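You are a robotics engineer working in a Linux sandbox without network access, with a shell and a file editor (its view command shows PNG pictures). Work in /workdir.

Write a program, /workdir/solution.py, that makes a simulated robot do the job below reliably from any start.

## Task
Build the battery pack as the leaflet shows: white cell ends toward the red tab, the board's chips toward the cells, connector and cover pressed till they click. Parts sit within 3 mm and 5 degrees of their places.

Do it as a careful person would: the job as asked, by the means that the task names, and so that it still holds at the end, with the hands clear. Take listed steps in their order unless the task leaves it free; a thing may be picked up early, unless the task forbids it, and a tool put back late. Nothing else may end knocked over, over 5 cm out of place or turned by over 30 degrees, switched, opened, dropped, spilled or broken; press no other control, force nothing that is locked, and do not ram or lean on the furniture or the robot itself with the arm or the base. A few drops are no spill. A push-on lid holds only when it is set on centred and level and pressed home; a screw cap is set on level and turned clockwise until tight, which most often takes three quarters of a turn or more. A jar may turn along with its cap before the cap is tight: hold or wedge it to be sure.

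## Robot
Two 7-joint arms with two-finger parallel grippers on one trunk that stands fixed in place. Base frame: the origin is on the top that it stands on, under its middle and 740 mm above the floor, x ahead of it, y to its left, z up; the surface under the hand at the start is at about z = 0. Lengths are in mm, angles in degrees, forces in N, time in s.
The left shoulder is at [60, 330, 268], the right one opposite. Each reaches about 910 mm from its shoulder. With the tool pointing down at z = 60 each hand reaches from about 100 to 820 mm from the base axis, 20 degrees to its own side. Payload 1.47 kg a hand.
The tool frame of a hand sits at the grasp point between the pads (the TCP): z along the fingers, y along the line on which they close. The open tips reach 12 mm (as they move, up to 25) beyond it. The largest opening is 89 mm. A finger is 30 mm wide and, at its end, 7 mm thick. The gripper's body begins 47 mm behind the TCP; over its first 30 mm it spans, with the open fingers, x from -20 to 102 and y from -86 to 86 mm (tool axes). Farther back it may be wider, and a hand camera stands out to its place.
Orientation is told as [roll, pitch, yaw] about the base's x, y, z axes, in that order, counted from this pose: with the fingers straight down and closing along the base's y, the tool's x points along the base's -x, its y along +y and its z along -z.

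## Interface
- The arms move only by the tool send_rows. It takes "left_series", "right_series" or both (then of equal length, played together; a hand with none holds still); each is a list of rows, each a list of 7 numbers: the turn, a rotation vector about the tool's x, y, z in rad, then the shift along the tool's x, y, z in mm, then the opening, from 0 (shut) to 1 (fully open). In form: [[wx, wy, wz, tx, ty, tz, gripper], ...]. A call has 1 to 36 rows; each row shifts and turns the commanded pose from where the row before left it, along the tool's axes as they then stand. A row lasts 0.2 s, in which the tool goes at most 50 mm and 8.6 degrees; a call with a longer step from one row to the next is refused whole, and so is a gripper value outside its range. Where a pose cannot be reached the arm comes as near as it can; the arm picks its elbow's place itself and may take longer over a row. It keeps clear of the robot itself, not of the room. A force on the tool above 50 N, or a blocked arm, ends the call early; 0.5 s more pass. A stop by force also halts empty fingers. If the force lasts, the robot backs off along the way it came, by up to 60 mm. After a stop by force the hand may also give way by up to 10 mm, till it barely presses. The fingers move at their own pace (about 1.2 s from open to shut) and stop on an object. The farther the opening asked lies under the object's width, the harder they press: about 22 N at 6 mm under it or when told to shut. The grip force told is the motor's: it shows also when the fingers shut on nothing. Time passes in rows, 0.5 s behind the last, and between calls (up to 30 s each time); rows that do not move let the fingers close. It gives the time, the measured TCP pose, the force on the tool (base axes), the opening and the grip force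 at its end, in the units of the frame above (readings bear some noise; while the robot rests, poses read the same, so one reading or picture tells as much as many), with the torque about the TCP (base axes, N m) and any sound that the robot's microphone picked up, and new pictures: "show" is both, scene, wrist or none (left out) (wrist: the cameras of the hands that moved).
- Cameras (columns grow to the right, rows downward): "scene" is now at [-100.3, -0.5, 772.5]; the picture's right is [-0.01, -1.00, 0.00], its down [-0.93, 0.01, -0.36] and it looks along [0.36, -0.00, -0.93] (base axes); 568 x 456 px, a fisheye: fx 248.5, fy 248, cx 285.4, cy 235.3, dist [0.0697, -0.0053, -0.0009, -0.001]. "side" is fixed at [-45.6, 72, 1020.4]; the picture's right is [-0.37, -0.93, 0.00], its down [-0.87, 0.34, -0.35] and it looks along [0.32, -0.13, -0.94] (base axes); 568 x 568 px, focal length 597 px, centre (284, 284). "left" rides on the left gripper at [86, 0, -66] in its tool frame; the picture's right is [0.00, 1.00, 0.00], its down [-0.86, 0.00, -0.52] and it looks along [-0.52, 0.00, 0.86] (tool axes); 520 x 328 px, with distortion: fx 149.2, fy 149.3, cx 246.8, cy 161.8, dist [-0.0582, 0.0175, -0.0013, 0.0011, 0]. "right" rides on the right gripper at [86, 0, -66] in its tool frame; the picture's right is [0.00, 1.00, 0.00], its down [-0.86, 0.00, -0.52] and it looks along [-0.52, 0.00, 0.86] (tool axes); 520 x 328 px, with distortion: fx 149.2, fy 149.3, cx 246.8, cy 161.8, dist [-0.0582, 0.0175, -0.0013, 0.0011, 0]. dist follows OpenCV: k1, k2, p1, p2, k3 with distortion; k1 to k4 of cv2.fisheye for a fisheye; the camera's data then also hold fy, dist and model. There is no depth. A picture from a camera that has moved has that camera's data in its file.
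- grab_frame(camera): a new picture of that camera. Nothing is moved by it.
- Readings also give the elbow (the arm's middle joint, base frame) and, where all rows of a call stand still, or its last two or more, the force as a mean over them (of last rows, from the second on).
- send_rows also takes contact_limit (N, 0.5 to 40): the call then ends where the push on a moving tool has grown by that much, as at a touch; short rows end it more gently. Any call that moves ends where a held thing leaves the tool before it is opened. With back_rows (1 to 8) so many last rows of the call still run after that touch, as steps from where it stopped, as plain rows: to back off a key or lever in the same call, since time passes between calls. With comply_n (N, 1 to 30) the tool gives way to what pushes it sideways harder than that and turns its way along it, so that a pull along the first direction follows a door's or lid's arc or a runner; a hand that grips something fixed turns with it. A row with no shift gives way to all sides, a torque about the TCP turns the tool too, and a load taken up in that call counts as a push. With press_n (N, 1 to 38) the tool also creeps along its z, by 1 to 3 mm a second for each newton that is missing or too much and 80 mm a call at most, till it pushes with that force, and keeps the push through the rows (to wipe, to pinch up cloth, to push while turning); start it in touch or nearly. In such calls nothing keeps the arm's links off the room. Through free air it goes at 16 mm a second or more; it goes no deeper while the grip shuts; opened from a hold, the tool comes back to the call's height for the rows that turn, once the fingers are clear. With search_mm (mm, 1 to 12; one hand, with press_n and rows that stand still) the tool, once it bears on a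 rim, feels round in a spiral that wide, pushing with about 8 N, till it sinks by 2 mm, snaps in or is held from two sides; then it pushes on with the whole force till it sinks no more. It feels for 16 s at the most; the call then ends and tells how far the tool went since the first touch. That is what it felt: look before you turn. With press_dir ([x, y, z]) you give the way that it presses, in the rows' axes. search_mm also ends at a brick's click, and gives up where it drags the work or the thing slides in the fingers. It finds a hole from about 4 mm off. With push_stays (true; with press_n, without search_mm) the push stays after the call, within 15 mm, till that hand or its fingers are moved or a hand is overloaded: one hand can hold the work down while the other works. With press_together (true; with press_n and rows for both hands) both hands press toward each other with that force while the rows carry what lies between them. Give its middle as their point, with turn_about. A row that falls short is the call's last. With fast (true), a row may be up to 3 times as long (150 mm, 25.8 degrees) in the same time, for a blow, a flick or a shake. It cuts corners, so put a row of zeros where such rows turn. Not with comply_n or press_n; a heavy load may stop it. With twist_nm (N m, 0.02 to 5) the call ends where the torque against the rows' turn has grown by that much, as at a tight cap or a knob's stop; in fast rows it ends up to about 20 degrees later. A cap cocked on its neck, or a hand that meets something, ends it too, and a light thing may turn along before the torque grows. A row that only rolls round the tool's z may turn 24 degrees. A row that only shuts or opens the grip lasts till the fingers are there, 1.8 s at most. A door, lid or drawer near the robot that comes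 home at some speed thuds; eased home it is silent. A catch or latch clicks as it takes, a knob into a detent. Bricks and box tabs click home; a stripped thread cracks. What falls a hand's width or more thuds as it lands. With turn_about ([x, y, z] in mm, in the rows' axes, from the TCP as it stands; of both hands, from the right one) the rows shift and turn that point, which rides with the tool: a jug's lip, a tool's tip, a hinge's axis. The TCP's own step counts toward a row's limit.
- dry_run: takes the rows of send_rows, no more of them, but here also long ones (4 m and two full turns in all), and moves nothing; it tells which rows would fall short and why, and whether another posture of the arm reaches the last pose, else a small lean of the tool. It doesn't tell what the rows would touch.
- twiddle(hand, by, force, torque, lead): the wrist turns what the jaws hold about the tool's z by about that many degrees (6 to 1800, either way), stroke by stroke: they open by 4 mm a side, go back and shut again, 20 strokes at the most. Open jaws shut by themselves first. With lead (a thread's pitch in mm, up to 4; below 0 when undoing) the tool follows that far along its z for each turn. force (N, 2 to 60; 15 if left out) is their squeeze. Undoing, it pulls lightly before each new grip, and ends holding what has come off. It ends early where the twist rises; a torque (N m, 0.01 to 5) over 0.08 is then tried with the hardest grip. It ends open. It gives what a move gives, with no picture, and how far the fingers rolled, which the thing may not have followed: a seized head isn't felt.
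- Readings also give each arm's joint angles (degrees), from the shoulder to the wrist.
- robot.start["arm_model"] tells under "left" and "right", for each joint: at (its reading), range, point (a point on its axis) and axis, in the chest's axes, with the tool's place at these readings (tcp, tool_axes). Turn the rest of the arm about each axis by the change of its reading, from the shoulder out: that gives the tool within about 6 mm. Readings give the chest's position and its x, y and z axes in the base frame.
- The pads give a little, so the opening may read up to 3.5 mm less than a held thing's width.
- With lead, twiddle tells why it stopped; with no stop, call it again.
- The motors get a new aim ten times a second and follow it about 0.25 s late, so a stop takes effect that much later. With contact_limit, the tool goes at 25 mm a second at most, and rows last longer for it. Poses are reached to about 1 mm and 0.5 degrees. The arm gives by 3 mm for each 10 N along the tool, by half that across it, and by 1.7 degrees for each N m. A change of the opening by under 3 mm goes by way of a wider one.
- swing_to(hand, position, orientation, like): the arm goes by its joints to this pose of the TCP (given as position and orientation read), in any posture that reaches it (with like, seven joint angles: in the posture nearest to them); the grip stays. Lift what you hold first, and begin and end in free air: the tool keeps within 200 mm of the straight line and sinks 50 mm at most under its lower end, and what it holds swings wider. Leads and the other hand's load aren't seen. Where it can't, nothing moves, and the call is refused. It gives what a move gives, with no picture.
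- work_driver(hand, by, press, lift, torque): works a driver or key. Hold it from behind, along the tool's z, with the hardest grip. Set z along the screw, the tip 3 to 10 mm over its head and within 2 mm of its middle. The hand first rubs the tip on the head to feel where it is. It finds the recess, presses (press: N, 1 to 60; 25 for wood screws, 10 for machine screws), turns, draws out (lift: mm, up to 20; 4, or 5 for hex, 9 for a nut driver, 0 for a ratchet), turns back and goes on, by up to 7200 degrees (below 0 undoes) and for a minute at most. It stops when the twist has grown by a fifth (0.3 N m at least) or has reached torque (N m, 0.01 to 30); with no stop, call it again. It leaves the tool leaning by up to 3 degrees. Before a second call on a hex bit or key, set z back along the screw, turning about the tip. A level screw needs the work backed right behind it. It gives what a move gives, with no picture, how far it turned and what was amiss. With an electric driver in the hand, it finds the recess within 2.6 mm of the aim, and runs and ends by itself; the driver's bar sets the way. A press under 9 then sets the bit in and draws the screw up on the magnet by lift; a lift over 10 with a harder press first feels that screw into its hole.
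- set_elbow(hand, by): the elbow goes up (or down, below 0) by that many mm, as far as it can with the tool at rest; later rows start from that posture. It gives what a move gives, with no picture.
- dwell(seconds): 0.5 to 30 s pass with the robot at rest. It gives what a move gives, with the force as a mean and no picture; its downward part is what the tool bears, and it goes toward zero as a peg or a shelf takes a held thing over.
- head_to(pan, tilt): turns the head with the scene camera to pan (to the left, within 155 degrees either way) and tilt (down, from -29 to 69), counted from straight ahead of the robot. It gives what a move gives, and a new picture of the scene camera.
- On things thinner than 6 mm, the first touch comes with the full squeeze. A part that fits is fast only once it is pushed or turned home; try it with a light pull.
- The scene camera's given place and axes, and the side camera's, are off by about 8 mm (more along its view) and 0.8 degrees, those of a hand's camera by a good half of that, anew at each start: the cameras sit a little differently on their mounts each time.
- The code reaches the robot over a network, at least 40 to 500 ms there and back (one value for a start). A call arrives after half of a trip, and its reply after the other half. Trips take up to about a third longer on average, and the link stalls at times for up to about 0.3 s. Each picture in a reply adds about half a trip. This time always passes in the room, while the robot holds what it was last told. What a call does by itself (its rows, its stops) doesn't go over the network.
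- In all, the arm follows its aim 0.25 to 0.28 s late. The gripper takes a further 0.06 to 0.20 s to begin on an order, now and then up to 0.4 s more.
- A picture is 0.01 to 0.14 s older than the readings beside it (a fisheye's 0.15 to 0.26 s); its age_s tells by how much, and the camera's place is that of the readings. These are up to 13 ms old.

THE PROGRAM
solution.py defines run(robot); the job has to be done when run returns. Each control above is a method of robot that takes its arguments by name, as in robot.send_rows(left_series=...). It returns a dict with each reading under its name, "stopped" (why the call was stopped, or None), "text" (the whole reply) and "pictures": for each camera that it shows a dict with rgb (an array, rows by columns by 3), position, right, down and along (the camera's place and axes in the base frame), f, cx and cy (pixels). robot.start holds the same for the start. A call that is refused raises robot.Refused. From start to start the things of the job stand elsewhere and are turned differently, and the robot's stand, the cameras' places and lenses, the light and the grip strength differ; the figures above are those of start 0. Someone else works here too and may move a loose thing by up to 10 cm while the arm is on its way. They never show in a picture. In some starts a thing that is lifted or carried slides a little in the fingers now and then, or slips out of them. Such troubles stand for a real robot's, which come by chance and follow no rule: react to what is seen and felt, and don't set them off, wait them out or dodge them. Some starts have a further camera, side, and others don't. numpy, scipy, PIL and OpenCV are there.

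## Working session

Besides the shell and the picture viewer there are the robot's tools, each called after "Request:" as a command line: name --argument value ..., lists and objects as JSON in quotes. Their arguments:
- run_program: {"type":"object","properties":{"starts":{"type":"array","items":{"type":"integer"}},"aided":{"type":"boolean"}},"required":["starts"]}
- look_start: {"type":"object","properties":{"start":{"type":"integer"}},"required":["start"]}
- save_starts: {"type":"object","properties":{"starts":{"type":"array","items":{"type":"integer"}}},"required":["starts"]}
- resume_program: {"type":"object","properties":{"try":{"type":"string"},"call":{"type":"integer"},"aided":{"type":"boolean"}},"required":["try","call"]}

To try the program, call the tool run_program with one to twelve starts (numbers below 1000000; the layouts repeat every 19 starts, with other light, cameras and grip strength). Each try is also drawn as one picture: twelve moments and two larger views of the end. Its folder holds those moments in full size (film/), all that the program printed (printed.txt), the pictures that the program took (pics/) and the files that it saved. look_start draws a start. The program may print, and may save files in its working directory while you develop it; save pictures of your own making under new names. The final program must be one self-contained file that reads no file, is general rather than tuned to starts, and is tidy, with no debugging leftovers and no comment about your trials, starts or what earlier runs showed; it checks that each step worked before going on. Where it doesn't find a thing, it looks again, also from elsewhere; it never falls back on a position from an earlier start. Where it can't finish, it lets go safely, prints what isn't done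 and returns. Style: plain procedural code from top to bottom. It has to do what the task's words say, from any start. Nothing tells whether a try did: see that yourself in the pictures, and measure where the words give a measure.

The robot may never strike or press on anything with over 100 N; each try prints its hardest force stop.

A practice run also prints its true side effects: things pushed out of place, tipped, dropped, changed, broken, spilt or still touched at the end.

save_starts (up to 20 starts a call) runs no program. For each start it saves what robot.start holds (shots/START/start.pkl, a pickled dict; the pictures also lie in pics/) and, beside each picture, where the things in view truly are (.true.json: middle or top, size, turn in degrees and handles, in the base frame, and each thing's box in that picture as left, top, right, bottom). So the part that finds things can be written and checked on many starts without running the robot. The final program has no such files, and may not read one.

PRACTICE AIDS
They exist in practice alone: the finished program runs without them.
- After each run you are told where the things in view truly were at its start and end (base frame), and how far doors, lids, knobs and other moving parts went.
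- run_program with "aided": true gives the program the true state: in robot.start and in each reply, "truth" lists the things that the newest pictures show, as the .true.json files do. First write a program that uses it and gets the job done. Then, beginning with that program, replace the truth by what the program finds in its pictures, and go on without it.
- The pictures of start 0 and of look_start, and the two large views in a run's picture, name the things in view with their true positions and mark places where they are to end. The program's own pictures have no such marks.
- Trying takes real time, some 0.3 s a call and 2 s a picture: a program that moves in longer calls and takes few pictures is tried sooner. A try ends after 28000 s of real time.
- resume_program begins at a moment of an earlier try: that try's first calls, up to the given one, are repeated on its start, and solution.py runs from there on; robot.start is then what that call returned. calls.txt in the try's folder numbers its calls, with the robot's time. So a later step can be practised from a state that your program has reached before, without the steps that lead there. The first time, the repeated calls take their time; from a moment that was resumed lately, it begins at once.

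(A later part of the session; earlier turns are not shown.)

View /workdir/runs/055_start285/film.png

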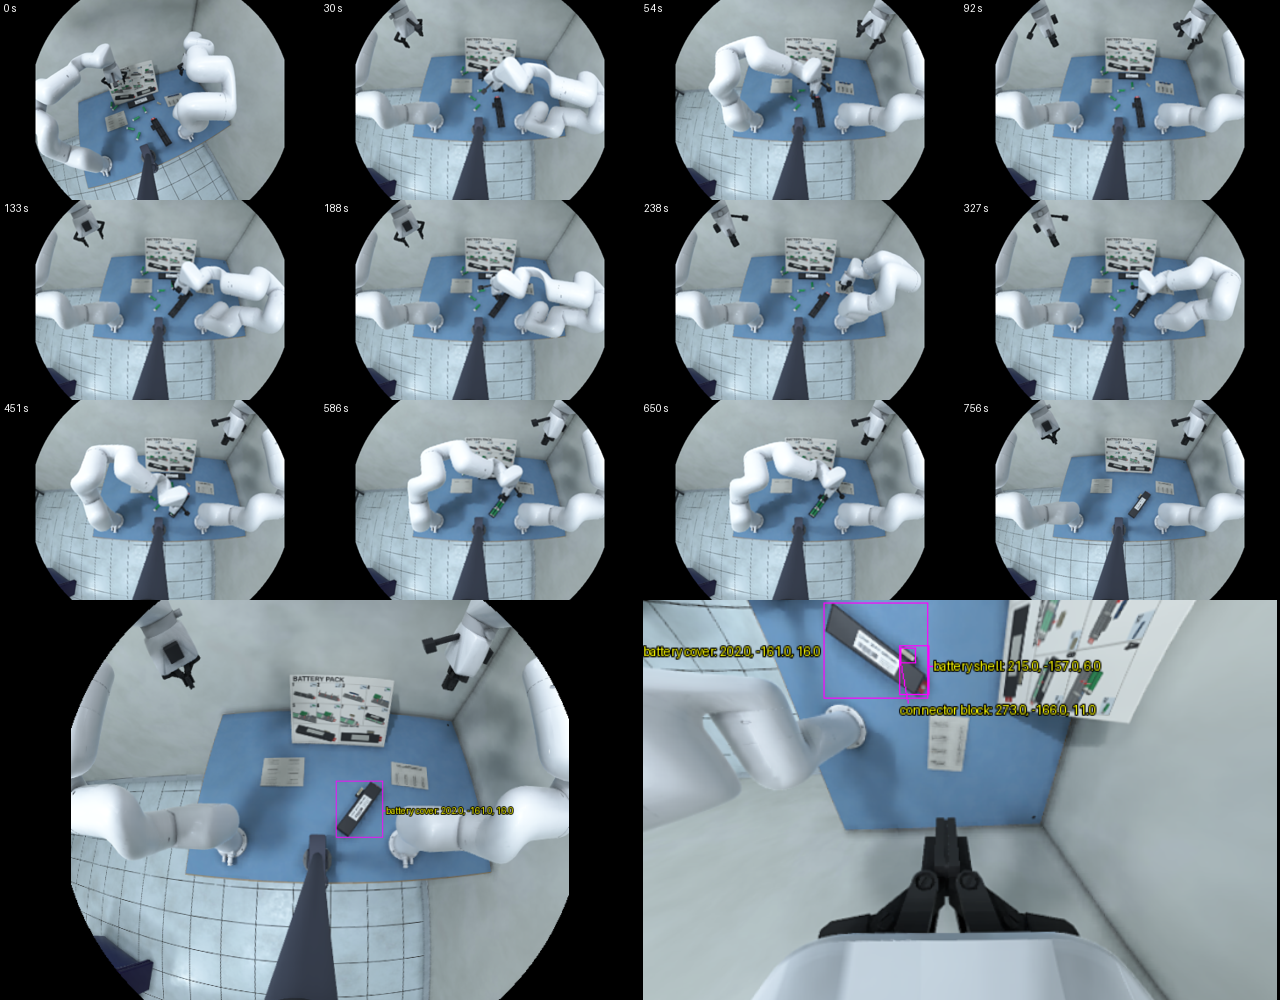

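```bash
cd /workdir/dev; cat src/a_core.py
```

```text
"""Build the battery pack: four contact plates, the board, six cells, the connector, the cover.

Lengths are in mm and angles in degrees. A pose is a 4 x 4 matrix in the base frame.
"""
import contextlib
import itertools
import math

import cv2
import numpy as np
from scipy.ndimage import gaussian_filter1d, map_coordinates
from scipy.optimize import least_squares
from scipy.sparse.csgraph import dijkstra
from scipy.spatial import ConvexHull
from scipy.spatial.transform import Rotation

# ---------------------------------------------------------------- what is known beforehand

HANDS = ('right', 'left')
OTHER = {'left': 'right', 'right': 'left'}
SIDE = {'left': 1, 'right': -1}

# A thing's frame lies in its middle, with x along its length and z up; the leaflet's lies in its foot.
# A flat part lies on its broad side; of a stray one it is not known how it lies.
SIZE = {'leaflet': (193, 420, 0), 'shell': (234.4, 51.4, 12), 'cover': (240, 56, 19), 'holder': (170, 115, 4),
        'rack': (180, 140, 4), 'plate': (40, 3, 18), 'board': (110, 2, 18), 'cell': (65, 18, 18),
        'connector': (36, 10, 16), 'flat plate': (40, 18, 3), 'flat board': (110, 18, 2),
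        'flat connector': (36, 16, 10), 'stray plate': (40, 18, 18), 'stray board': (110, 18, 18),
        'stray connector': (36, 16, 16), 'stray cell': (65, 18, 18), 'stray cover': (240, 56, 19)}
FIXTURES = ('leaflet', 'shell', 'cover', 'holder', 'rack')
LOOSE = ('shell', 'cover', 'holder', 'rack', 'cell', 'connector')

# How things look from above: patches (colours, weight, x, y, length, breadth), and the colours and weight of a rim.
LOOKS = {
    'leaflet': ([('pale dark green red', 1, 60, 0, 120, 420), ('pale', 0.5, 6, 0, 12, 420),
                 ('table dark green', 0.7, -8, 0, 16, 420), ('table', 0.4, 30, 235, 60, 40),
                 ('table', 0.4, 30, -235, 60, 40)], ('table', 0)),
    'shell': ([('dark green navy', 1, 0, 0, 234, 51), ('red', 0.25, 126, 0, 14, 28),
               ('dark pale', 0.15, 60, 36, 41, 21)], ('table', 0.5)),
    'cover': ([('dark', 0.4, 90, 0, 60, 56), ('dark', 0.4, -90, 0, 60, 56), ('pale', 0.4, 0, 0, 100, 32),
               ('pale dark', 0.1, 0, 0, 240, 56)], ('table', 0.4)),
    'stray cover': ([('dark', 0.4, 85, 0, 55, 44), ('dark', 0.4, -85, 0, 55, 44), ('pale', 0.5, 0, 0, 100, 32),
                     ('dark', 0.1, 0, 23, 200, 6), ('dark', 0.1, 0, -23, 200, 6)], ('table', 0)),
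    'holder': ([('pale', 1, 0, 0, 170, 115), ('navy dark table', 0.25, 0, 40, 110, 8)], ('table', 0.7)),
    'rack': ([('pale green', 1, 0, 0, 180, 140)], ('table', 0.7)),
    'cell': ([('green', 1, -6, 0, 53, 15), ('pale', 0.25, 26.5, 0, 12, 15)], ('table pale dark', 0.3)),
    'connector': ([('pale dark', 1, 0, 0, 36, 10)], ('table', 1)),
    'flat connector': ([('pale dark', 1, 0, 0, 36, 16)], ('table', 1)),
    'stray connector': ([('pale', 1, 0, 0, 32, 10)], ('table dark green navy', 1)),
    'plate': ([('pale', 1, 0, 0, 40, 3)], ('table', 1)),
    'flat plate': ([('pale', 1, 0, 0, 40, 18)], ('table', 1)),
    'stray plate': ([('pale', 0.7, 0, 0, 36, 3), ('pale', 0.3, 0, 0, 40, 18)], ('table dark green navy', 1)),
    'board': ([('violet', 1, 0, 0, 110, 2)], ('other', 1)),
    'flat board': ([('violet', 1, 0, 0, 110, 18)], ('other', 1)),
    'stray board': ([('violet', 0.7, 0, 0, 106, 3), ('violet', 0.3, 0, 0, 110, 18)], ('other', 1))}

# The things against which a part that fell on them still shows.
SHOWS_ON = {'cell': ('shell', 'cover', 'holder', 'rack'), 'stray board': ('shell', 'cover', 'holder', 'rack', 'cell'),
            'stray plate': ('shell', 'cover', 'cell'), 'stray connector': ('shell', 'cover', 'cell'),
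            'stray cover': ('shell', 'holder', 'rack')}

# What looks pale on these: the cover's label, a cell's cap and the shell's tab, each with its middle and size.
PALE = {'cover': ((0, 0, 9), (110, 40, 1)), 'cell': ((26, 0, 0), (13, 18, 18)), 'shell': ((128, 0, -5), (22, 36, 2))}

# Of these only the top is looked for, this far over the middle; a standing plate's sides mirror the table.
SHOWN = {'plate': 9, 'stray cover': 9.5}

# The mix of red, green and blue that rises outward across a part's outline, and the colours beyond it.
EDGES = {'cell': ((1, -2, 1), 'table navy pale dark'), 'board': ((0, 1, -1), 'other')}

# How a part is held: the jaws' angle to its y axis, the TCP's height over its middle, the opening before and after.
GRIP = {'plate': (0, 23, 16, 8), 'board': (0, 23, 16, 8), 'cell': (90, 18, 78, 72), 'connector': (0, 25, 26, 14),
        'cover': (0, 18.5, 72, 70), 'shell': (0, 18.5, 76, 64)}

# How a part that fell is pinched with the fingers' corners: the jaws' angle to its y axis, and the place along it.
PINCH = {'plate': (90, 0), 'board': (0, 48), 'connector': (90, 0)}

# Where a part is tried, in the tool's frame, when it rides on a rim; and how far the hand may lean with it.
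NUDGES = ((0, 0), (-1.3, 0), (0, 1), (0, -1), (1.3, 0), (-1.3, 1), (-1.3, -1), (1.3, 1), (1.3, -1), (-2.6, 0), (2.6, 0),
          (0, 2), (0, -2), (-4, 0), (4, 0))
LEANS = {'plate': (0, 10, -10, 20, -20), 'board': (0, 10, -10), 'cell': (0, 15, -15, 30, -30)}

# The leaflet's steps: the part, its middle in the shell's frame (x toward the red tab) and the ways it may point.
SEATS = ([('plate', (x, -2, 6), (90, -90)) for x in (-111, -37, 37, 111)] + [('board', (0, 21.8, 6), (0,))]
         + [('cell', (x, y, 6), (0,)) for x in (-74, 0, 74) for y in (8.5, -12.5)]
         + [('connector', (60, 39.3, 5), (0, 180)), ('cover', (0, 0, 9.5), (0, 180))])

# The holder's slots, likewise.
SLOTS = [('plate', (x, -25, 11), 90) for x in (-60, -20, 20, 60)] + [('board', (0, 40, 11), 0)]

# The right arm; the left one is its mirror image. Spheres are (link, x, y, z, radius).
SHOULDER = np.array([60., -330., 268.])
UPPER_ARM, FOREARM, WRIST_OFFSET, TOOL_LENGTH = (52.5, 0, 293), (-77.5, 0, 342.5), 76, 247
JOINT_RANGE = np.array([[-165, -105, -165, 30, -165, 0, -162], [165, 108, 165, 174, 165, 168, 162]])
ARM_SPHERES = np.array(
    [(0, 0, y, 0, 55) for y in (-40, 40)] + [(0, 0, 0, z, 62) for z in (90, 180, 260)]
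    + [(1, 0, y, 0, 58) for y in (-65, 0, 65)] + [(1, -70, y, 50, 52) for y in (-65, 0, 65)]
    + [(1, -77, 0, z, 48) for z in (130, 200, 270)] + [(2, 0, y, 0, 48) for y in (-42, 0, 42)]
    + [(3, 0, 0, z, 45) for z in (-255, -200, -150)], float)
MIRROR = np.diag([1., -1., 1., 1.])
DOWN = np.diag([-1., 1., -1., 1.])
PARKED = np.array([0., -25, 0, 95, 0, 110, 0])
HOVER = 78
RANDOM = np.random.default_rng(1)

# ---------------------------------------------------------------- what is found out on the way

NOW = {}      # the robot, its last reply, the working hand, the clicks heard, the cover's regrips
AIM = {}      # for each hand, the pose last asked for
OPENING = {}  # for each hand, the opening last asked for
HELD = {}     # for each hand that holds something, the thing and its pose in the tool frame
LOST = {}     # for each kind, the thing that last got away, where it was last known
BARRED = []   # hands with postures that did not work
TRAIL = {}    # for each hand, the postures that it last came by
MOUNT = {}    # for each camera, its pose on what carries it
TINT = {}     # for each camera, the colour in which it sees the table
ROOM = {}     # the table's edges
THINGS = []   # what lies on the table, each with its kind and pose
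LOAD = {}     # for the holder and the shell, the parts in it: (kind, middle, yaw)


# ---------------------------------------------------------------- poses

def shift(x=0., y=0., z=0.):
    pose = np.eye(4)
    pose[:3, 3] = x, y, z
    return pose


def turn(axis, degrees):
    """The turn about the x, y or z axis; an array of angles gives an array of poses."""
    angle = np.radians(degrees)
    i, j = {'x': (1, 2), 'y': (2, 0), 'z': (0, 1)}[axis]
    pose = np.zeros(np.shape(angle) + (4, 4)) + np.eye(4)
    pose[..., i, i] = pose[..., j, j] = np.cos(angle)
    pose[..., j, i] = np.sin(angle)
    pose[..., i, j] = -np.sin(angle)
    return pose


def twist(vector, offset=(0, 0, 0)):
    """The pose made of a rotation vector in degrees and an offset."""
    pose = shift(*offset)
    pose[:3, :3] = Rotation.from_rotvec(vector, degrees=True).as_matrix()
    return pose


def level(x, y, z, yaw):
    return shift(x, y, z) @ turn('z', yaw)


def inverse(pose):
    return np.linalg.inv(pose)


def apply(pose, points):
    return np.asarray(points, float) @ pose[:3, :3].T + pose[:3, 3]


def heading(vector):
    return math.degrees(math.atan2(vector[1], vector[0]))


def wrap(degrees):
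    return (degrees + 180) % 360 - 180


def turn_between(first, second):
    """The rotation vector in degrees, about the first pose's axes, that leads to the second."""
    return Rotation.from_matrix(first[:3, :3].T @ second[:3, :3]).as_rotvec(degrees=True)


def apart(first, second):
    return float(np.linalg.norm(first[:3, 3] - second[:3, 3]))


def at_height(pose, z):
    return shift(z=z - pose[2, 3]) @ pose


# ---------------------------------------------------------------- the arms' geometry

def links(hand, postures):
    """The poses of upper arm, forearm, wrist and tool for an array of postures."""
    q = np.atleast_2d(postures).T
    upper = shift(*SHOULDER) @ turn('z', q[0]) @ turn('y', q[1]) @ turn('z', q[2])
    fore = upper @ shift(*UPPER_ARM) @ turn('y', q[3])
    wrist = fore @ shift(*FOREARM) @ turn('z', q[4]) @ turn('y', q[5])
    tcp = wrist @ shift(-WRIST_OFFSET, 0, TOOL_LENGTH) @ turn('z', q[6] + 180)
    frames = np.stack([upper, fore, wrist, tcp], 1)
    return MIRROR @ frames @ MIRROR if hand == 'left' else frames


def postures_for(hand, pose, rolls=None):
    """The postures that reach a pose: four for each angle of the last joint, NaN where there is none."""
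    pose = shift(*-SHOULDER) @ (MIRROR @ pose @ MIRROR if hand == 'left' else pose)
    flange = pose[:3, 3] - TOOL_LENGTH * pose[:3, 2]
    if rolls is None:
        rolls = wrap(np.arange(0, 360, 6) - heading(pose[:3, :3].T @ (flange * [1, 1, 0])))
    wrist = (pose @ turn('z', -rolls - 180))[:, :3, :3]
    centre = flange + WRIST_OFFSET * wrist[:, :, 0]
    upper, fore = np.linalg.norm(UPPER_ARM), np.linalg.norm(FOREARM)
    bent = math.atan2(UPPER_ARM[0], UPPER_ARM[2]) - math.atan2(FOREARM[0], FOREARM[2])
    found = []
    with np.errstate(invalid='ignore', divide='ignore'):
        elbow = np.degrees(np.arccos((np.sum(centre ** 2, 1) - upper ** 2 - fore ** 2) / (2 * upper * fore)) + bent)
        unbend = turn('y', -elbow)[:, :3, :3]
        local = unbend @ UPPER_ARM + FOREARM
        hinge = wrist[:, :, 1]
        radial = centre - hinge * np.sum(centre * hinge, 1)[:, None]
        length = np.linalg.norm(radial, axis=1)[:, None]
        cosine = local[:, 2:] / length
        for bend, lean in itertools.product((1, -1), (1, -1)):
            along = (cosine * radial + bend * np.sqrt(1 - cosine ** 2) * np.cross(hinge, radial)) / length
            across = (centre - local[:, 2:] * along) / local[:, :1]
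            forearm = np.stack([across, np.cross(along, across), along], 2)
            a, b = forearm @ unbend, forearm.transpose(0, 2, 1) @ wrist
            q = np.degrees([np.arctan2(lean * a[:, 1, 2], lean * a[:, 0, 2]), lean * np.arccos(a[:, 2, 2]),
                            np.arctan2(lean * a[:, 2, 1], -lean * a[:, 2, 0]), np.radians(elbow),
                            np.arctan2(-b[:, 0, 1], b[:, 1, 1]), np.arctan2(-b[:, 2, 0], b[:, 2, 2]),
                            np.radians(rolls)])
            found.append(q.T)
    return np.vstack(found)


def in_range(postures):
    return np.all((postures >= JOINT_RANGE[0]) & (postures <= JOINT_RANGE[1]), -1)


def tip_reach(opening):
    """How far the fingertips lie beyond the TCP."""
    return float(np.interp(opening, (0, 13, 27, 44, 67, 89), (24.4, 25.1, 25.2, 23.6, 19.7, 12.3)))


def hand_spheres(opening):
    """The fingers, the gripper's body and the camera as spheres (x, y, z, radius) in the tool frame."""
    tip, half = tip_reach(opening), opening / 2
    spheres = [(x, side * (half + y), tip - z, 1.5) for side in (1, -1) for x in (-13.5, -7, 0, 7, 13.5)
               for y, z in ((1.5, 1.5), (5.5, 1.5), (1.5, 6), (6, 10), (11, 22))]
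    spheres += [(x, side * (half + 12), tip - 42, 10) for side in (1, -1) for x in (-7, 7)]
    spheres += [(0, side * (half / 1.5 + 36), -62, 20) for side in (1, -1)]
    spheres += [(0, y, -105, 38) for y in (-22, 22)] + [(80, y, -72, 25) for y in (-20, 20)] + [(50, 0, -100, 28)]
    return np.array(spheres, float)


def box_spheres(size):
    """Small spheres along the edges of a box."""
    x, y, z = np.array(size) / 2
    return np.array([(a, b, c, 0.5) for a in np.linspace(-x, x, int(x / 10) + 2) for b in (-y, y) for c in (-z, z)])


def box_gap(points, pose, size):
    beyond = np.abs((points - pose[:3, 3]) @ pose[:3, :3]) - np.array(size) / 2
    return np.linalg.norm(np.maximum(beyond, 0), axis=-1) + np.minimum(beyond.max(-1), 0)


def of_kind(kind):
    return [thing for thing in THINGS if thing['kind'] == kind]


def part_of(thing):
    """A thing's kind, however it lies."""
    return thing['kind'].split()[-1]


def boxes_of(thing):
    """The boxes (pose, size) that a thing fills, with what is in it."""
    kind, pose = thing['kind'], thing['pose']
    boxes = [(pose, SIZE[kind])]
    if kind == 'leaflet':
        leaning = pose @ turn('y', 27)
        boxes = [(leaning @ shift(1, 0, 149), (2, 420, 298)), (leaning @ shift(1, 0, 200), (2, 470, 240)),
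                 (pose @ shift(100, 0, 0), (186, 416, 1))]
    if kind == 'shell':
        boxes += [(pose @ shift(60, 36.2, -2.2), (41.4, 21, 7.6)), (pose @ shift(125.5, 0, -5), (17, 30, 2))]
    if kind == 'holder':
        boxes += [(pose @ level(x, y, 5, yaw), np.add(SIZE[part], (6, 6, -12))) for part, (x, y, _), yaw in SLOTS]
    return boxes + [(pose @ level(*middle, yaw), SIZE[part]) for part, middle, yaw in LOAD.get(kind, ())]


def table_gap(points, radii, skip=()):
    """The gap between spheres and the table with all that lies on it."""
    gap = points[..., 2].copy()
    low = points[..., 2] - radii < 70
    near, least = points[low], gap[low]
    for thing in THINGS:
        if thing['kind'] != 'leaflet' and not any(thing is other for other in skip):
            for pose, size in boxes_of(thing):
                least = np.minimum(least, box_gap(near, pose, size))
    gap[low] = least
    return gap - radii


def room_gap(points, radii):
    """The gap between spheres and the walls and the leaflet, which may stand anywhere along the wall till found."""
    found = of_kind('leaflet')
    foot, half = (found[0]['pose'], SIZE['leaflet'][1] / 2) if found else (shift(ROOM['front'] - 225), 1000)
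    depth, across, z = np.moveaxis(apply(inverse(foot), points), -1, 0)
    beyond = np.stack([0.454 * z - 0.891 * depth, np.abs(across) - half, z - 270], -1)
    leaflet = np.linalg.norm(np.maximum(beyond, 0), axis=-1) + np.minimum(beyond.max(-1), 0)
    return np.minimum(leaflet, np.minimum(points[..., 1] - ROOM['right'], ROOM['front'] - points[..., 0])) - radii


def body_gap(points, radii):
    """The gap between spheres and the arms' columns, the trunk, the head's mast and the foot."""
    x, y, z = np.moveaxis(points, -1, 0)
    gaps = [np.hypot(np.hypot(x - SHOULDER[0], np.abs(y) + SHOULDER[1]), np.maximum(z - SHOULDER[2], 0)) - 72,
            np.hypot(x, y) - 32, np.hypot(x + z / 8, y) - np.interp(z, (400, 650), (25, 50)),
            np.hypot(np.maximum(np.hypot(x, y) - 50, 0), np.maximum(z - 15, 0))]
    return np.min(gaps, 0) - radii


def arm_spheres(hand, postures, opening, load=None):
    """The centres and radii of the spheres that stand for an arm, its hand and what it holds."""
    carried = hand_spheres(opening)
    if load is not None:
        edges = box_spheres(SIZE[load[0]['kind']])
        carried = np.vstack([carried, np.c_[apply(load[1], edges[:, :3]), edges[:, 3]]])
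    spheres = np.vstack([ARM_SPHERES, np.c_[np.full(len(carried), 3), carried]])
    frames = links(hand, postures)[:, spheres[:, 0].astype(int)]
    return np.einsum('nkij,kj->nki', frames[..., :3, :3], spheres[:, 1:4]) + frames[..., :3, 3], spheres[:, 4]


def posture_of(hand):
    return np.array(NOW['reply'][hand + '_joint angles'], float)


def gaps_of(hand, postures, opening, load=None, other=None, skip=()):
    """For each posture, the least gaps to the room, to the robot itself and to the table's things.

    For a load the room ends short of the table's open edges, so that nothing can fall to the floor.
    Unless its posture is given, the other arm is parked, and the robot does not go close to it.
    """
    points, radii = arm_spheres(hand, postures, opening, load)
    room = room_gap(points, radii).min(1)
    if load is not None:
        x, y, _ = (links(hand, postures)[:, 3] @ load[1])[:, :3, 3].T
        room = np.minimum(room, np.minimum(x - ROOM['back'], ROOM['left'] - y) - 30)
    body = body_gap(points[:, 11:], radii[11:]).min(1)
    others, sizes = arm_spheres(OTHER[hand], PARKED if other is None else other, OPENING[OTHER[hand]])
    distance = np.linalg.norm(points[:, radii > 9, None] - others[0, sizes > 9], axis=-1)
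    between = (distance - radii[radii > 9, None] - sizes[sizes > 9]).min((1, 2))
    if other is None:
        between[between < 18] = -1
    return np.stack([room, np.minimum(body, between), table_gap(points, radii, skip).min(1)], 1)


def barred(hand, postures):
    """How often postures like these did not work."""
    return sum(np.abs(postures - posture).max(-1) < 15 for side, posture in BARRED if side == hand)


def strain(hand, postures):
    """How awkward postures are: 0 for a plain one; more when swivelled, stretched, low, near a limit or barred."""
    spare = np.minimum(postures - JOINT_RANGE[0], JOINT_RANGE[1] - postures)
    tight = np.maximum((25, 25, 25, 15, 25, 25, 25) - spare, 0)
    swivel = np.abs(postures[:, 2]) + np.abs(postures[:, 4])
    straight = np.maximum(80 - postures[:, 3], 0) / 12
    low = np.maximum(np.abs(postures[:, 1]) - 60, 0) / 6
    return swivel / 25 + np.sum(tight ** 2, 1) / 120 + straight + low + 12 * barred(hand, postures)


def nearest_posture(hand, pose, like):
    postures = postures_for(hand, pose, like[6] + np.arange(-24, 25, 2.))
    postures = postures[in_range(postures)]
    return postures[np.argmin(np.linalg.norm(postures - like, axis=1))] if len(postures) else None
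```

```bash
cd /workdir/dev; cat src/b_move.py src/d_plan.py
```

```text
# ---------------------------------------------------------------- moving

class Setback(Exception):
    """A step did not work; it may be tried again."""


class Failure(Exception):
    """The job cannot be finished."""


def call(control, **arguments):
    """Use one of the robot's controls, keep its reply and count the clicks that were heard."""
    NOW['reply'] = getattr(NOW['robot'], control)(**arguments)
    heard = str(NOW['reply'].get('heard'))
    NOW['clicks'] += heard.count('snap') + heard.count('click') - heard.count('pop')
    return NOW['reply']


def tool(hand):
    pose = shift(*NOW['reply'][hand + '_position'])
    pose[:3, :3] = Rotation.from_euler('xyz', NOW['reply'][hand + '_orientation'], degrees=True).as_matrix()
    return pose @ DOWN


def width(hand):
    return NOW['reply'][hand + '_width']


def send(hand, steps, **options):
    """Send rows of turns and shifts, with the opening last asked for."""
    gripper = min(1., (OPENING[hand] + 0.5) / 89) if OPENING[hand] else 0.
    reply = call('send_rows', **{hand + '_series': [[*map(float, step), gripper] for step in steps]}, **options)
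    if reply['stopped']:
        AIM[hand] = tool(hand)
    return reply


def move(hand, pose, step=20, **options):
    """Go straight to a pose. Tells whether the move ran to its end."""
    start, vector = AIM[hand], turn_between(AIM[hand], pose)
    count = min(max(1, math.ceil(apart(start, pose) / step), math.ceil(np.linalg.norm(vector) / 6)), 36)
    offset = (pose[:3, 3] - start[:3, 3]) / count
    steps = [(*np.radians(vector / count), *offset @ (start @ twist(vector * i / count))[:3, :3]) for i in range(count)]
    whole = not send(hand, steps, **options)['stopped'] and apart(tool(hand), pose) < 6
    AIM[hand] = pose if whole else tool(hand)
    return whole


def line_up(hand, pose):
    """Come down to a pose, making up for how far the arm lags sideways."""
    arrived = move(hand, shift(z=5) @ pose)
    if arrived:
        AIM[hand] = at_height(shift(*tool(hand)[:3, 3] - AIM[hand][:3, 3]) @ AIM[hand], AIM[hand][2, 3])
        arrived = move(hand, pose)
    check_held(hand)
    if not arrived:
        BARRED.append((hand, posture_of(hand)))
        raise Setback(f'the {hand} hand does not get down')


def set_opening(hand, opening):
    if opening != OPENING[hand]:
        OPENING[hand] = opening
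        send(hand, np.zeros((1, 6)))


def rise(hand, height):
    """Go straight up, gently at first."""
    if AIM[hand][2, 3] < height - 25:
        move(hand, shift(z=12) @ AIM[hand], step=5)
    if AIM[hand][2, 3] < height - 2:
        move(hand, at_height(AIM[hand], height))


def stops_between(hand, start, goal):
    """Postures that may serve on the way: those lately passed, raised ones, plain ones and a scatter of others."""
    stops = [start, goal, *TRAIL.get(hand, ())]
    for posture, height in itertools.product((start, goal), (40, 130)):
        stops.append(nearest_posture(hand, shift(z=height) @ links(hand, posture)[0, 3], posture))
    for posture in np.linspace(start, goal, 3):
        place = links(hand, posture)[0, 3, :2, 3]
        bearing = heading((place[0] - SHOULDER[0], -SIDE[hand] * place[1] - SHOULDER[1]))
        stops += [np.array([bearing, lean, 0, 125, 0, 55 - lean, posture[6]]) for lean in (10, -15)]
    scatter = np.linspace(start, goal, 150) + RANDOM.normal((0, -10, 0, -15, 0, 0, 0), 22, (150, 7))
    return np.array([stop for stop in stops if stop is not None] + list(scatter[in_range(scatter)]))


def route(hand, goal, margin):
    """The shortest chain of postures that leads to the goal through free air, with a margin to the robot itself."""
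    def gaps(postures):
        return gaps_of(hand, postures, OPENING[hand], HELD.get(hand), posture_of(OTHER[hand]))

    def clear(postures):
        away = np.abs(postures[:, None] - ends).max(-1)[..., None]
        return np.all(gaps(postures) >= np.minimum((25, margin, 14), (end_gaps - 3 + away / 4).min(1)), 1)

    ends = np.array([posture_of(hand), goal])
    end_gaps = gaps(ends)
    if end_gaps[1].min() < -3:
        return []
    stops = stops_between(hand, *ends)
    stops = stops[clear(stops)]
    poses = links(hand, stops)[:, 3]
    spans = np.abs(stops[:, None] - stops).max(-1) + 30 + 100 * (1 + poses[:, 2, 2])
    checked = set()
    for _ in range(500):
        before = dijkstra(spans, indices=0, return_predecessors=True)[1]
        if before[1] < 0:
            break
        chain = [1]
        while chain[0]:
            chain.insert(0, before[chain[0]])
        for a, b in zip(chain, chain[1:]):
            leg = np.linspace(stops[a], stops[b], int(np.abs(stops[a] - stops[b]).max() / 4) + 3)
            if (a, b) not in checked and not np.all(clear(leg)):
                spans[a, b] = spans[b, a] = 0
                break
            checked.add((a, b))
        else:
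            return stops[chain]
    return []


def swing(hand, start, goal):
    """Turn the joints evenly to a posture; in parts, and a short one straight, where one swing will not do."""
    poses = links(hand, np.linspace(start, goal, 11))[:, 3]
    path, pose = poses[:, :3, 3], poses[-1]
    stray = np.linalg.norm(path - np.linspace(path[0], path[-1], 11), axis=1).max()
    if stray < 150 and path[:, 2].min() > min(path[0, 2], path[-1, 2]) - 35:
        angles = Rotation.from_matrix((pose @ DOWN)[:3, :3]).as_euler('xyz', degrees=True)
        with contextlib.suppress(NOW['robot'].Refused):
            reply = call('swing_to', hand=hand, position=pose[:3, 3].tolist(), orientation=angles.tolist(),
                         like=goal.tolist())
            AIM[hand] = tool(hand) if reply['stopped'] else pose
            return not reply['stopped']
    if np.abs(goal - start).max() < 16:
        return apart(AIM[hand], pose) < 45 and move(hand, pose)
    return swing(hand, start, (start + goal) / 2) and swing(hand, (start + goal) / 2, goal)


def grip_range(thing, pose):
    """The least and greatest opening on a thing that has this pose in the tool frame; a stray board may be on edge."""
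    across = np.abs(pose[1, :3]) @ SIZE[thing['kind']]
    return 0.7 if thing['kind'] == 'stray board' else max(across - 6, 0.7), across + 4


def check_held(hand):
    """Make sure that what the hand should hold is still there."""
    if hand in HELD and width(hand) < grip_range(*HELD[hand])[0]:
        thing, pose = HELD.pop(hand)
        LOST[part_of(thing)] = {**thing, 'pose': tool(hand) @ pose}
        raise Setback(f'the {part_of(thing)} slipped from the hand')


def travel(hand, goal):
    """Take the arm to a posture by a way that is clear."""
    for margin in (36, 24, 10):
        chain = route(hand, goal, margin) if np.abs(posture_of(hand) - goal).max() > 1 else [goal]
        TRAIL[hand] = [*TRAIL.get(hand, ()), *chain][-20:]
        arrived = len(chain) and all(swing(hand, *leg) for leg in zip(chain, chain[1:]))
        check_held(hand)
        if arrived:
            return
        if len(chain):
            break
    BARRED.append((hand, goal))
    raise Setback(f'the {hand} arm finds no way')


def park(hand):
    if np.abs(posture_of(hand) - PARKED)[:6].max() > 5:
        rise(hand, HOVER)
        travel(hand, np.r_[PARKED[:6], np.clip(posture_of(hand)[6], -120, 120)])


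def use(hand):
    """Make this the working hand, with the other one out of its way."""
    park(OTHER[hand])
    NOW['hand'] = hand


# ---------------------------------------------------------------- planning

def approach(hand, pose, opening, skip=(), load=None):
    """The cost of coming down on a tool pose and the posture above it; None if it cannot be done."""
    spheres = hand_spheres(opening)
    points, radii = apply(pose, spheres[:, :3]), spheres[:, 3]
    if min(room_gap(points, radii).min(), body_gap(points, radii).min(), table_gap(points, radii, skip).min() + 1) < 0:
        return None
    postures = postures_for(hand, pose)
    postures = postures[in_range(postures)]
    postures = postures[np.argsort(strain(hand, postures))]
    for batch in (postures[:3], postures[3:40]):
        if not len(batch):
            break
        gaps = gaps_of(hand, batch, opening, load, skip=skip)
        costs = strain(hand, batch) + np.maximum((15, 35, 0.8) - gaps, 0) @ (0.4, 0.25, 5)
        costs[np.any(gaps < (0, 0, -1), 1)] = np.inf
        for i in np.argsort(costs)[:3]:
            if costs[i] == np.inf or (len(batch) == 3 and gaps[i, 1] < 10):
                break
            above = nearest_posture(hand, at_height(pose, max(HOVER, pose[2, 3])), batch[i])
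            if above is not None and np.abs(above - batch[i]).max() < 25 and barred(hand, above) < 2:
                if np.all(gaps_of(hand, above, opening)[0, :2] > 0):
                    return costs[i] + 4 * barred(hand, above), above
    return None


def grip_of(kind, across, height, opening, lean=0, along=0, roll=0):
    """A grip from above: the tool's pose in the thing's frame, and that pose as it counts at the seat.

    A leaning hand grips higher, so that its fingers' corners stay clear; a cell may be turned upright afterwards.
    """
    spare, slant = 5 if kind in ('cell', 'connector') else 0, math.radians(abs(lean))
    start = turn('z', across) @ shift(x=along)
    end = shift(z=height + max(15 * math.sin(slant) - spare, 0) / math.cos(slant)) @ DOWN
    pose = start @ turn('x', roll) @ turn('y', lean) @ end
    return {'pose': pose, 'seated': start @ end if kind == 'cell' else pose, 'opening': opening,
            'cost': abs(lean) / (8 if spare else 3) + abs(along) / 12 + abs(roll) / 5}


def fitting_grips(kind, leans=(0,)):
    """The grips with which a part can go to its seat."""
    across, height, opening = GRIP[kind][:3]
    return [grip_of(kind, across + flip, height, opening, lean) for lean in leans for flip in (0, 180)]


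def pinches(kind, across, along, lean=30, spare=14):
    """Grips with the corners of the leaning fingers, down at the level on which a part lies.

    Each tells the turn about the part's length that sets it upright with its top away from the hand.
    """
    gap = SIZE[kind][0 if across else 1] if spare else 0
    shut = 0 if kind == 'stray board' else max(gap - 8, 0)
    corner = shift(along) @ turn('y', lean) @ DOWN @ shift(math.copysign(15, lean), 0, -tip_reach(gap))
    return [{'pose': shift(z=-SIZE[kind][2] / 2 - 0.5) @ turn('z', angle) @ corner @ turn('z', flip), 'upright': angle,
             'opening': gap + spare, 'shut': shut, 'cost': flip / 90 + max(lean - 30, 0) / 8 + abs(along) / 10}
            for angle in (across, across - 180) for flip in (0, 180)]


def low_way(kind, pose, grips, heights, later):
    """The lowest way to bring the fingers to a stray part such that they stay clear after a later shift and closing."""
    for height in heights:
        thing = {'kind': kind, 'pose': at_height(pose, height + SIZE[kind][2] / 2)}
        for way in pick_ways([thing], grips):
            spheres, tool_pose = hand_spheres(way['grip']['shut']), thing['pose'] @ way['grip']['pose']
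            ahead = pose[:3, 0] * np.sign((pose - tool_pose)[:3, 3] @ pose[:3, 0])
            if table_gap(apply(tool_pose, spheres[:, :3]) + later * ahead, spheres[:, 3]).min() > -0.9:
                return {**way, 'ahead': ahead}
    return None


def fetching_grips(kind):
    """The grips with which a part can be put elsewhere on the table."""
    if kind not in GRIP:
        places = [(0, share * SIZE[kind][0]) for share in (0, 0.35, -0.35)] + [(90, 0)] * (kind != 'flat board')
        return [grip for lean in (30, 55) for place in places for grip in pinches(kind, *place, lean)]
    leans = (0, 15, -15, 30, -30)
    grips = fitting_grips(kind, leans)
    if kind in ('connector', 'plate'):
        grips += [grip_of(kind, across, 23, opening, lean) for lean in (*leans, 45, -45, 55, -55)
                  for across, opening in ((0, 26), (180, 26), (90, 52), (-90, 52))]
    if kind == 'cell':
        grips += [grip_of(kind, flip, 21.5, 28, lean, end * (26 - abs(lean) / 3), roll) for flip in (0, 180)
                  for end in (0, 1, -1) for lean in (0, 20, -20, 40, -40, 55, -55) for roll in (0, 10, -10)]
    return grips


def pick_ways(things, grips):
    """The ways to pick one of these things up, the best first."""
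    ways = []
    for thing, hand, grip in itertools.product(things, HANDS, grips):
        found = approach(hand, thing['pose'] @ grip['pose'], grip['opening'], [thing])
        if found:
            cost = found[0] + grip['cost'] + (hand != NOW['hand'])
            ways.append({'thing': thing, 'hand': hand, 'grip': grip, 'above': found[1], 'cost': cost})
    return sorted(ways, key=lambda way: way['cost'])


def seat_way(hand, grip, seat, shell):
    """The best way to bring a part to its seat: the cost, the posture above it, the tool in the shell's frame."""
    kind, middle, yaws = seat
    ways = []
    for yaw in yaws:
        local = level(*middle, yaw) @ grip
        found = approach(hand, shell @ local, GRIP[kind][3], THINGS)
        if found:
            ways.append((*found, local))
    return min(ways, key=lambda way: way[0], default=None)


def direct_way(things, seat, leans=(0,)):
    """The best way for one hand to take one of these things straight to the seat."""
    best = {'cost': math.inf, 'seat cost': math.inf}
    for way in pick_ways(things, fitting_grips(seat[0], leans)):
        if way['cost'] >= best['cost']:
            break
        found = seat_way(way['hand'], way['grip']['seated'], seat, of_kind('shell')[0]['pose'])
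        if found and way['cost'] + found[0] < best['cost']:
            best = {**way, 'cost': way['cost'] + found[0], 'seat cost': found[0]}
    return best


def shell_is_handy(pose):
    """Whether both hands reach the outermost seats of a shell at this pose with ease."""
    for seat, hand in itertools.product((SEATS[0], SEATS[3], SEATS[-2]), HANDS):
        found = seat_way(hand, fitting_grips(seat[0])[0]['pose'], seat, pose)
        if not found or found[0] > 6:
            return False
    return True


def free_spots(thing, margin):
    """Poses on the open table at which a thing has room, the nearest first."""
    size, pose = np.array(SIZE[thing['kind']]), thing['pose']
    rim = np.array([(x, y, 0) for x in np.linspace(-0.5, 0.5, int(size[0] / 20) + 3) * size[0]
                    for y in np.linspace(-0.5, 0.5, 3) * size[1]])
    if thing['kind'] == 'shell':
        rim = np.vstack([rim, [(134, y, 0) for y in (-15, 15)], [(x, 47, 0) for x in (40, 60, 80)]])
    places = table_grid(range(180, 500, 20), range(-400, 401, 20), size[2] / 2).reshape(-1, 3)
    spots = []
    for yaw in range(-90, 91, 15 if thing['kind'] == 'shell' else 45):
        axes = turn('z', heading(pose[:3, 0]) + yaw)
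        points = places[:, None] + apply(axes, rim)
        gaps = np.minimum(room_gap(points, 50), body_gap(points, 70))
        for other in THINGS:
            if other is not thing:
                for box in boxes_of(other):
                    gaps = np.minimum(gaps, box_gap(points, *box))
        spots += [(np.linalg.norm(place - pose[:3, 3]) + abs(yaw), shift(*place) @ axes)
                  for place in places[gaps.min(1) > margin]]
    return [spot for _, spot in sorted(spots, key=lambda pair: pair[0])]


def nearest_way(hand, choices, like):
    """Of some tool poses in free air, each with a cost of its own, the posture that is easiest to take."""
    ways = []
    for cost, pose in choices:
        found = approach(hand, pose, OPENING[hand], load=HELD.get(hand))
        if found and found[0] < 12:
            ways.append((cost + found[0] + np.abs(found[1] - like).max() / 50, found[1]))
    return min(ways, key=lambda way: way[0], default=(0, None))[1]


def lookout(hand, point, distance):
    """A posture from which the hand's camera sees a point of the table from about this far, or None."""
    choices = []
    for yaw, lean in itertools.product(range(0, 360, 45), (0, 20)):
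        pose = level(*point, 0, yaw) @ turn('y', lean) @ DOWN
        pose = pose @ shift(*-(MOUNT[hand][:3, 3] + distance * np.array([-0.34, 0, 0.94])))
        sight = np.linspace(apply(pose, MOUNT[hand][:3, 3]), (*point, 10), 12)
        if pose[2, 3] > 60 and body_gap(sight, np.linspace(25, 0, 12)).min() > 0:
            choices.append((lean / 20, pose))
    return nearest_way(hand, choices, posture_of(hand))


def showing(hand):
    """Postures, of this hand and the other, in which the other's camera faces the underside of a held flat part."""
    other, ways = OTHER[hand], []
    for x, yaw, tilt, spin in itertools.product((260, 340), (0, 30, -30), (70, 100), range(0, 360, 90)):
        part = level(x, 0, 200, yaw) @ turn('x', -SIDE[hand] * tilt) @ turn('z', spin)
        shown = approach(hand, part @ inverse(HELD[hand][1]), OPENING[hand], load=HELD[hand])
        for roll in range(0, 360, 90) if shown else ():
            pose = part @ level(0, 0, -190, roll) @ turn('y', 12) @ shift(*-MOUNT[other][:3, 3])
            seen = approach(other, pose, OPENING[other])
            if seen and gaps_of(other, seen[1], OPENING[other], other=shown[1]).min() > 25:
                ways.append((shown[0] + seen[0], shown[1], seen[1]))
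    if not ways:
        raise Setback('the hands find no place to show the part')
    return min(ways, key=lambda way: way[0])[1:]


def meeting(giver, held, kind):
    """Where the hands can meet to pass a part on: the giver's posture, the taker's just short of it, and its grip."""
    taker, ways = OTHER[giver], []
    for x, yaw, flip, roll in itertools.product((300, 360), (0, 20, -20), (0, 180), (45, -45, 60, -60)):
        part = level(x, 0, 170, yaw + flip) @ turn('x', roll)
        giving = part @ inverse(held)
        if SIDE[giver] * part[1, 2] > 0 or SIDE[giver] * giving[1, 2] > 0:
            continue
        given = approach(giver, giving, OPENING[giver])
        for grip in fitting_grips(kind) if given else ():
            taking = approach(taker, part @ grip['pose'] @ shift(z=-70), grip['opening'])
            near = nearest_posture(taker, part @ grip['pose'], taking[1]) if taking else None
            if near is not None and np.abs(near - taking[1]).max() < 35:
                gap = np.min([gaps_of(taker, near, grip['opening'], other=given[1]), gaps_of(giver, given[1], 0)])
                if gap > 8:
                    ways.append((given[0] + taking[0] + max(30 - gap, 0), (given[1], taking[1]), grip['pose']))
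    if not ways:
        raise Setback('the hands find no place to meet')
    return min(ways, key=lambda way: way[0])[1:]
```

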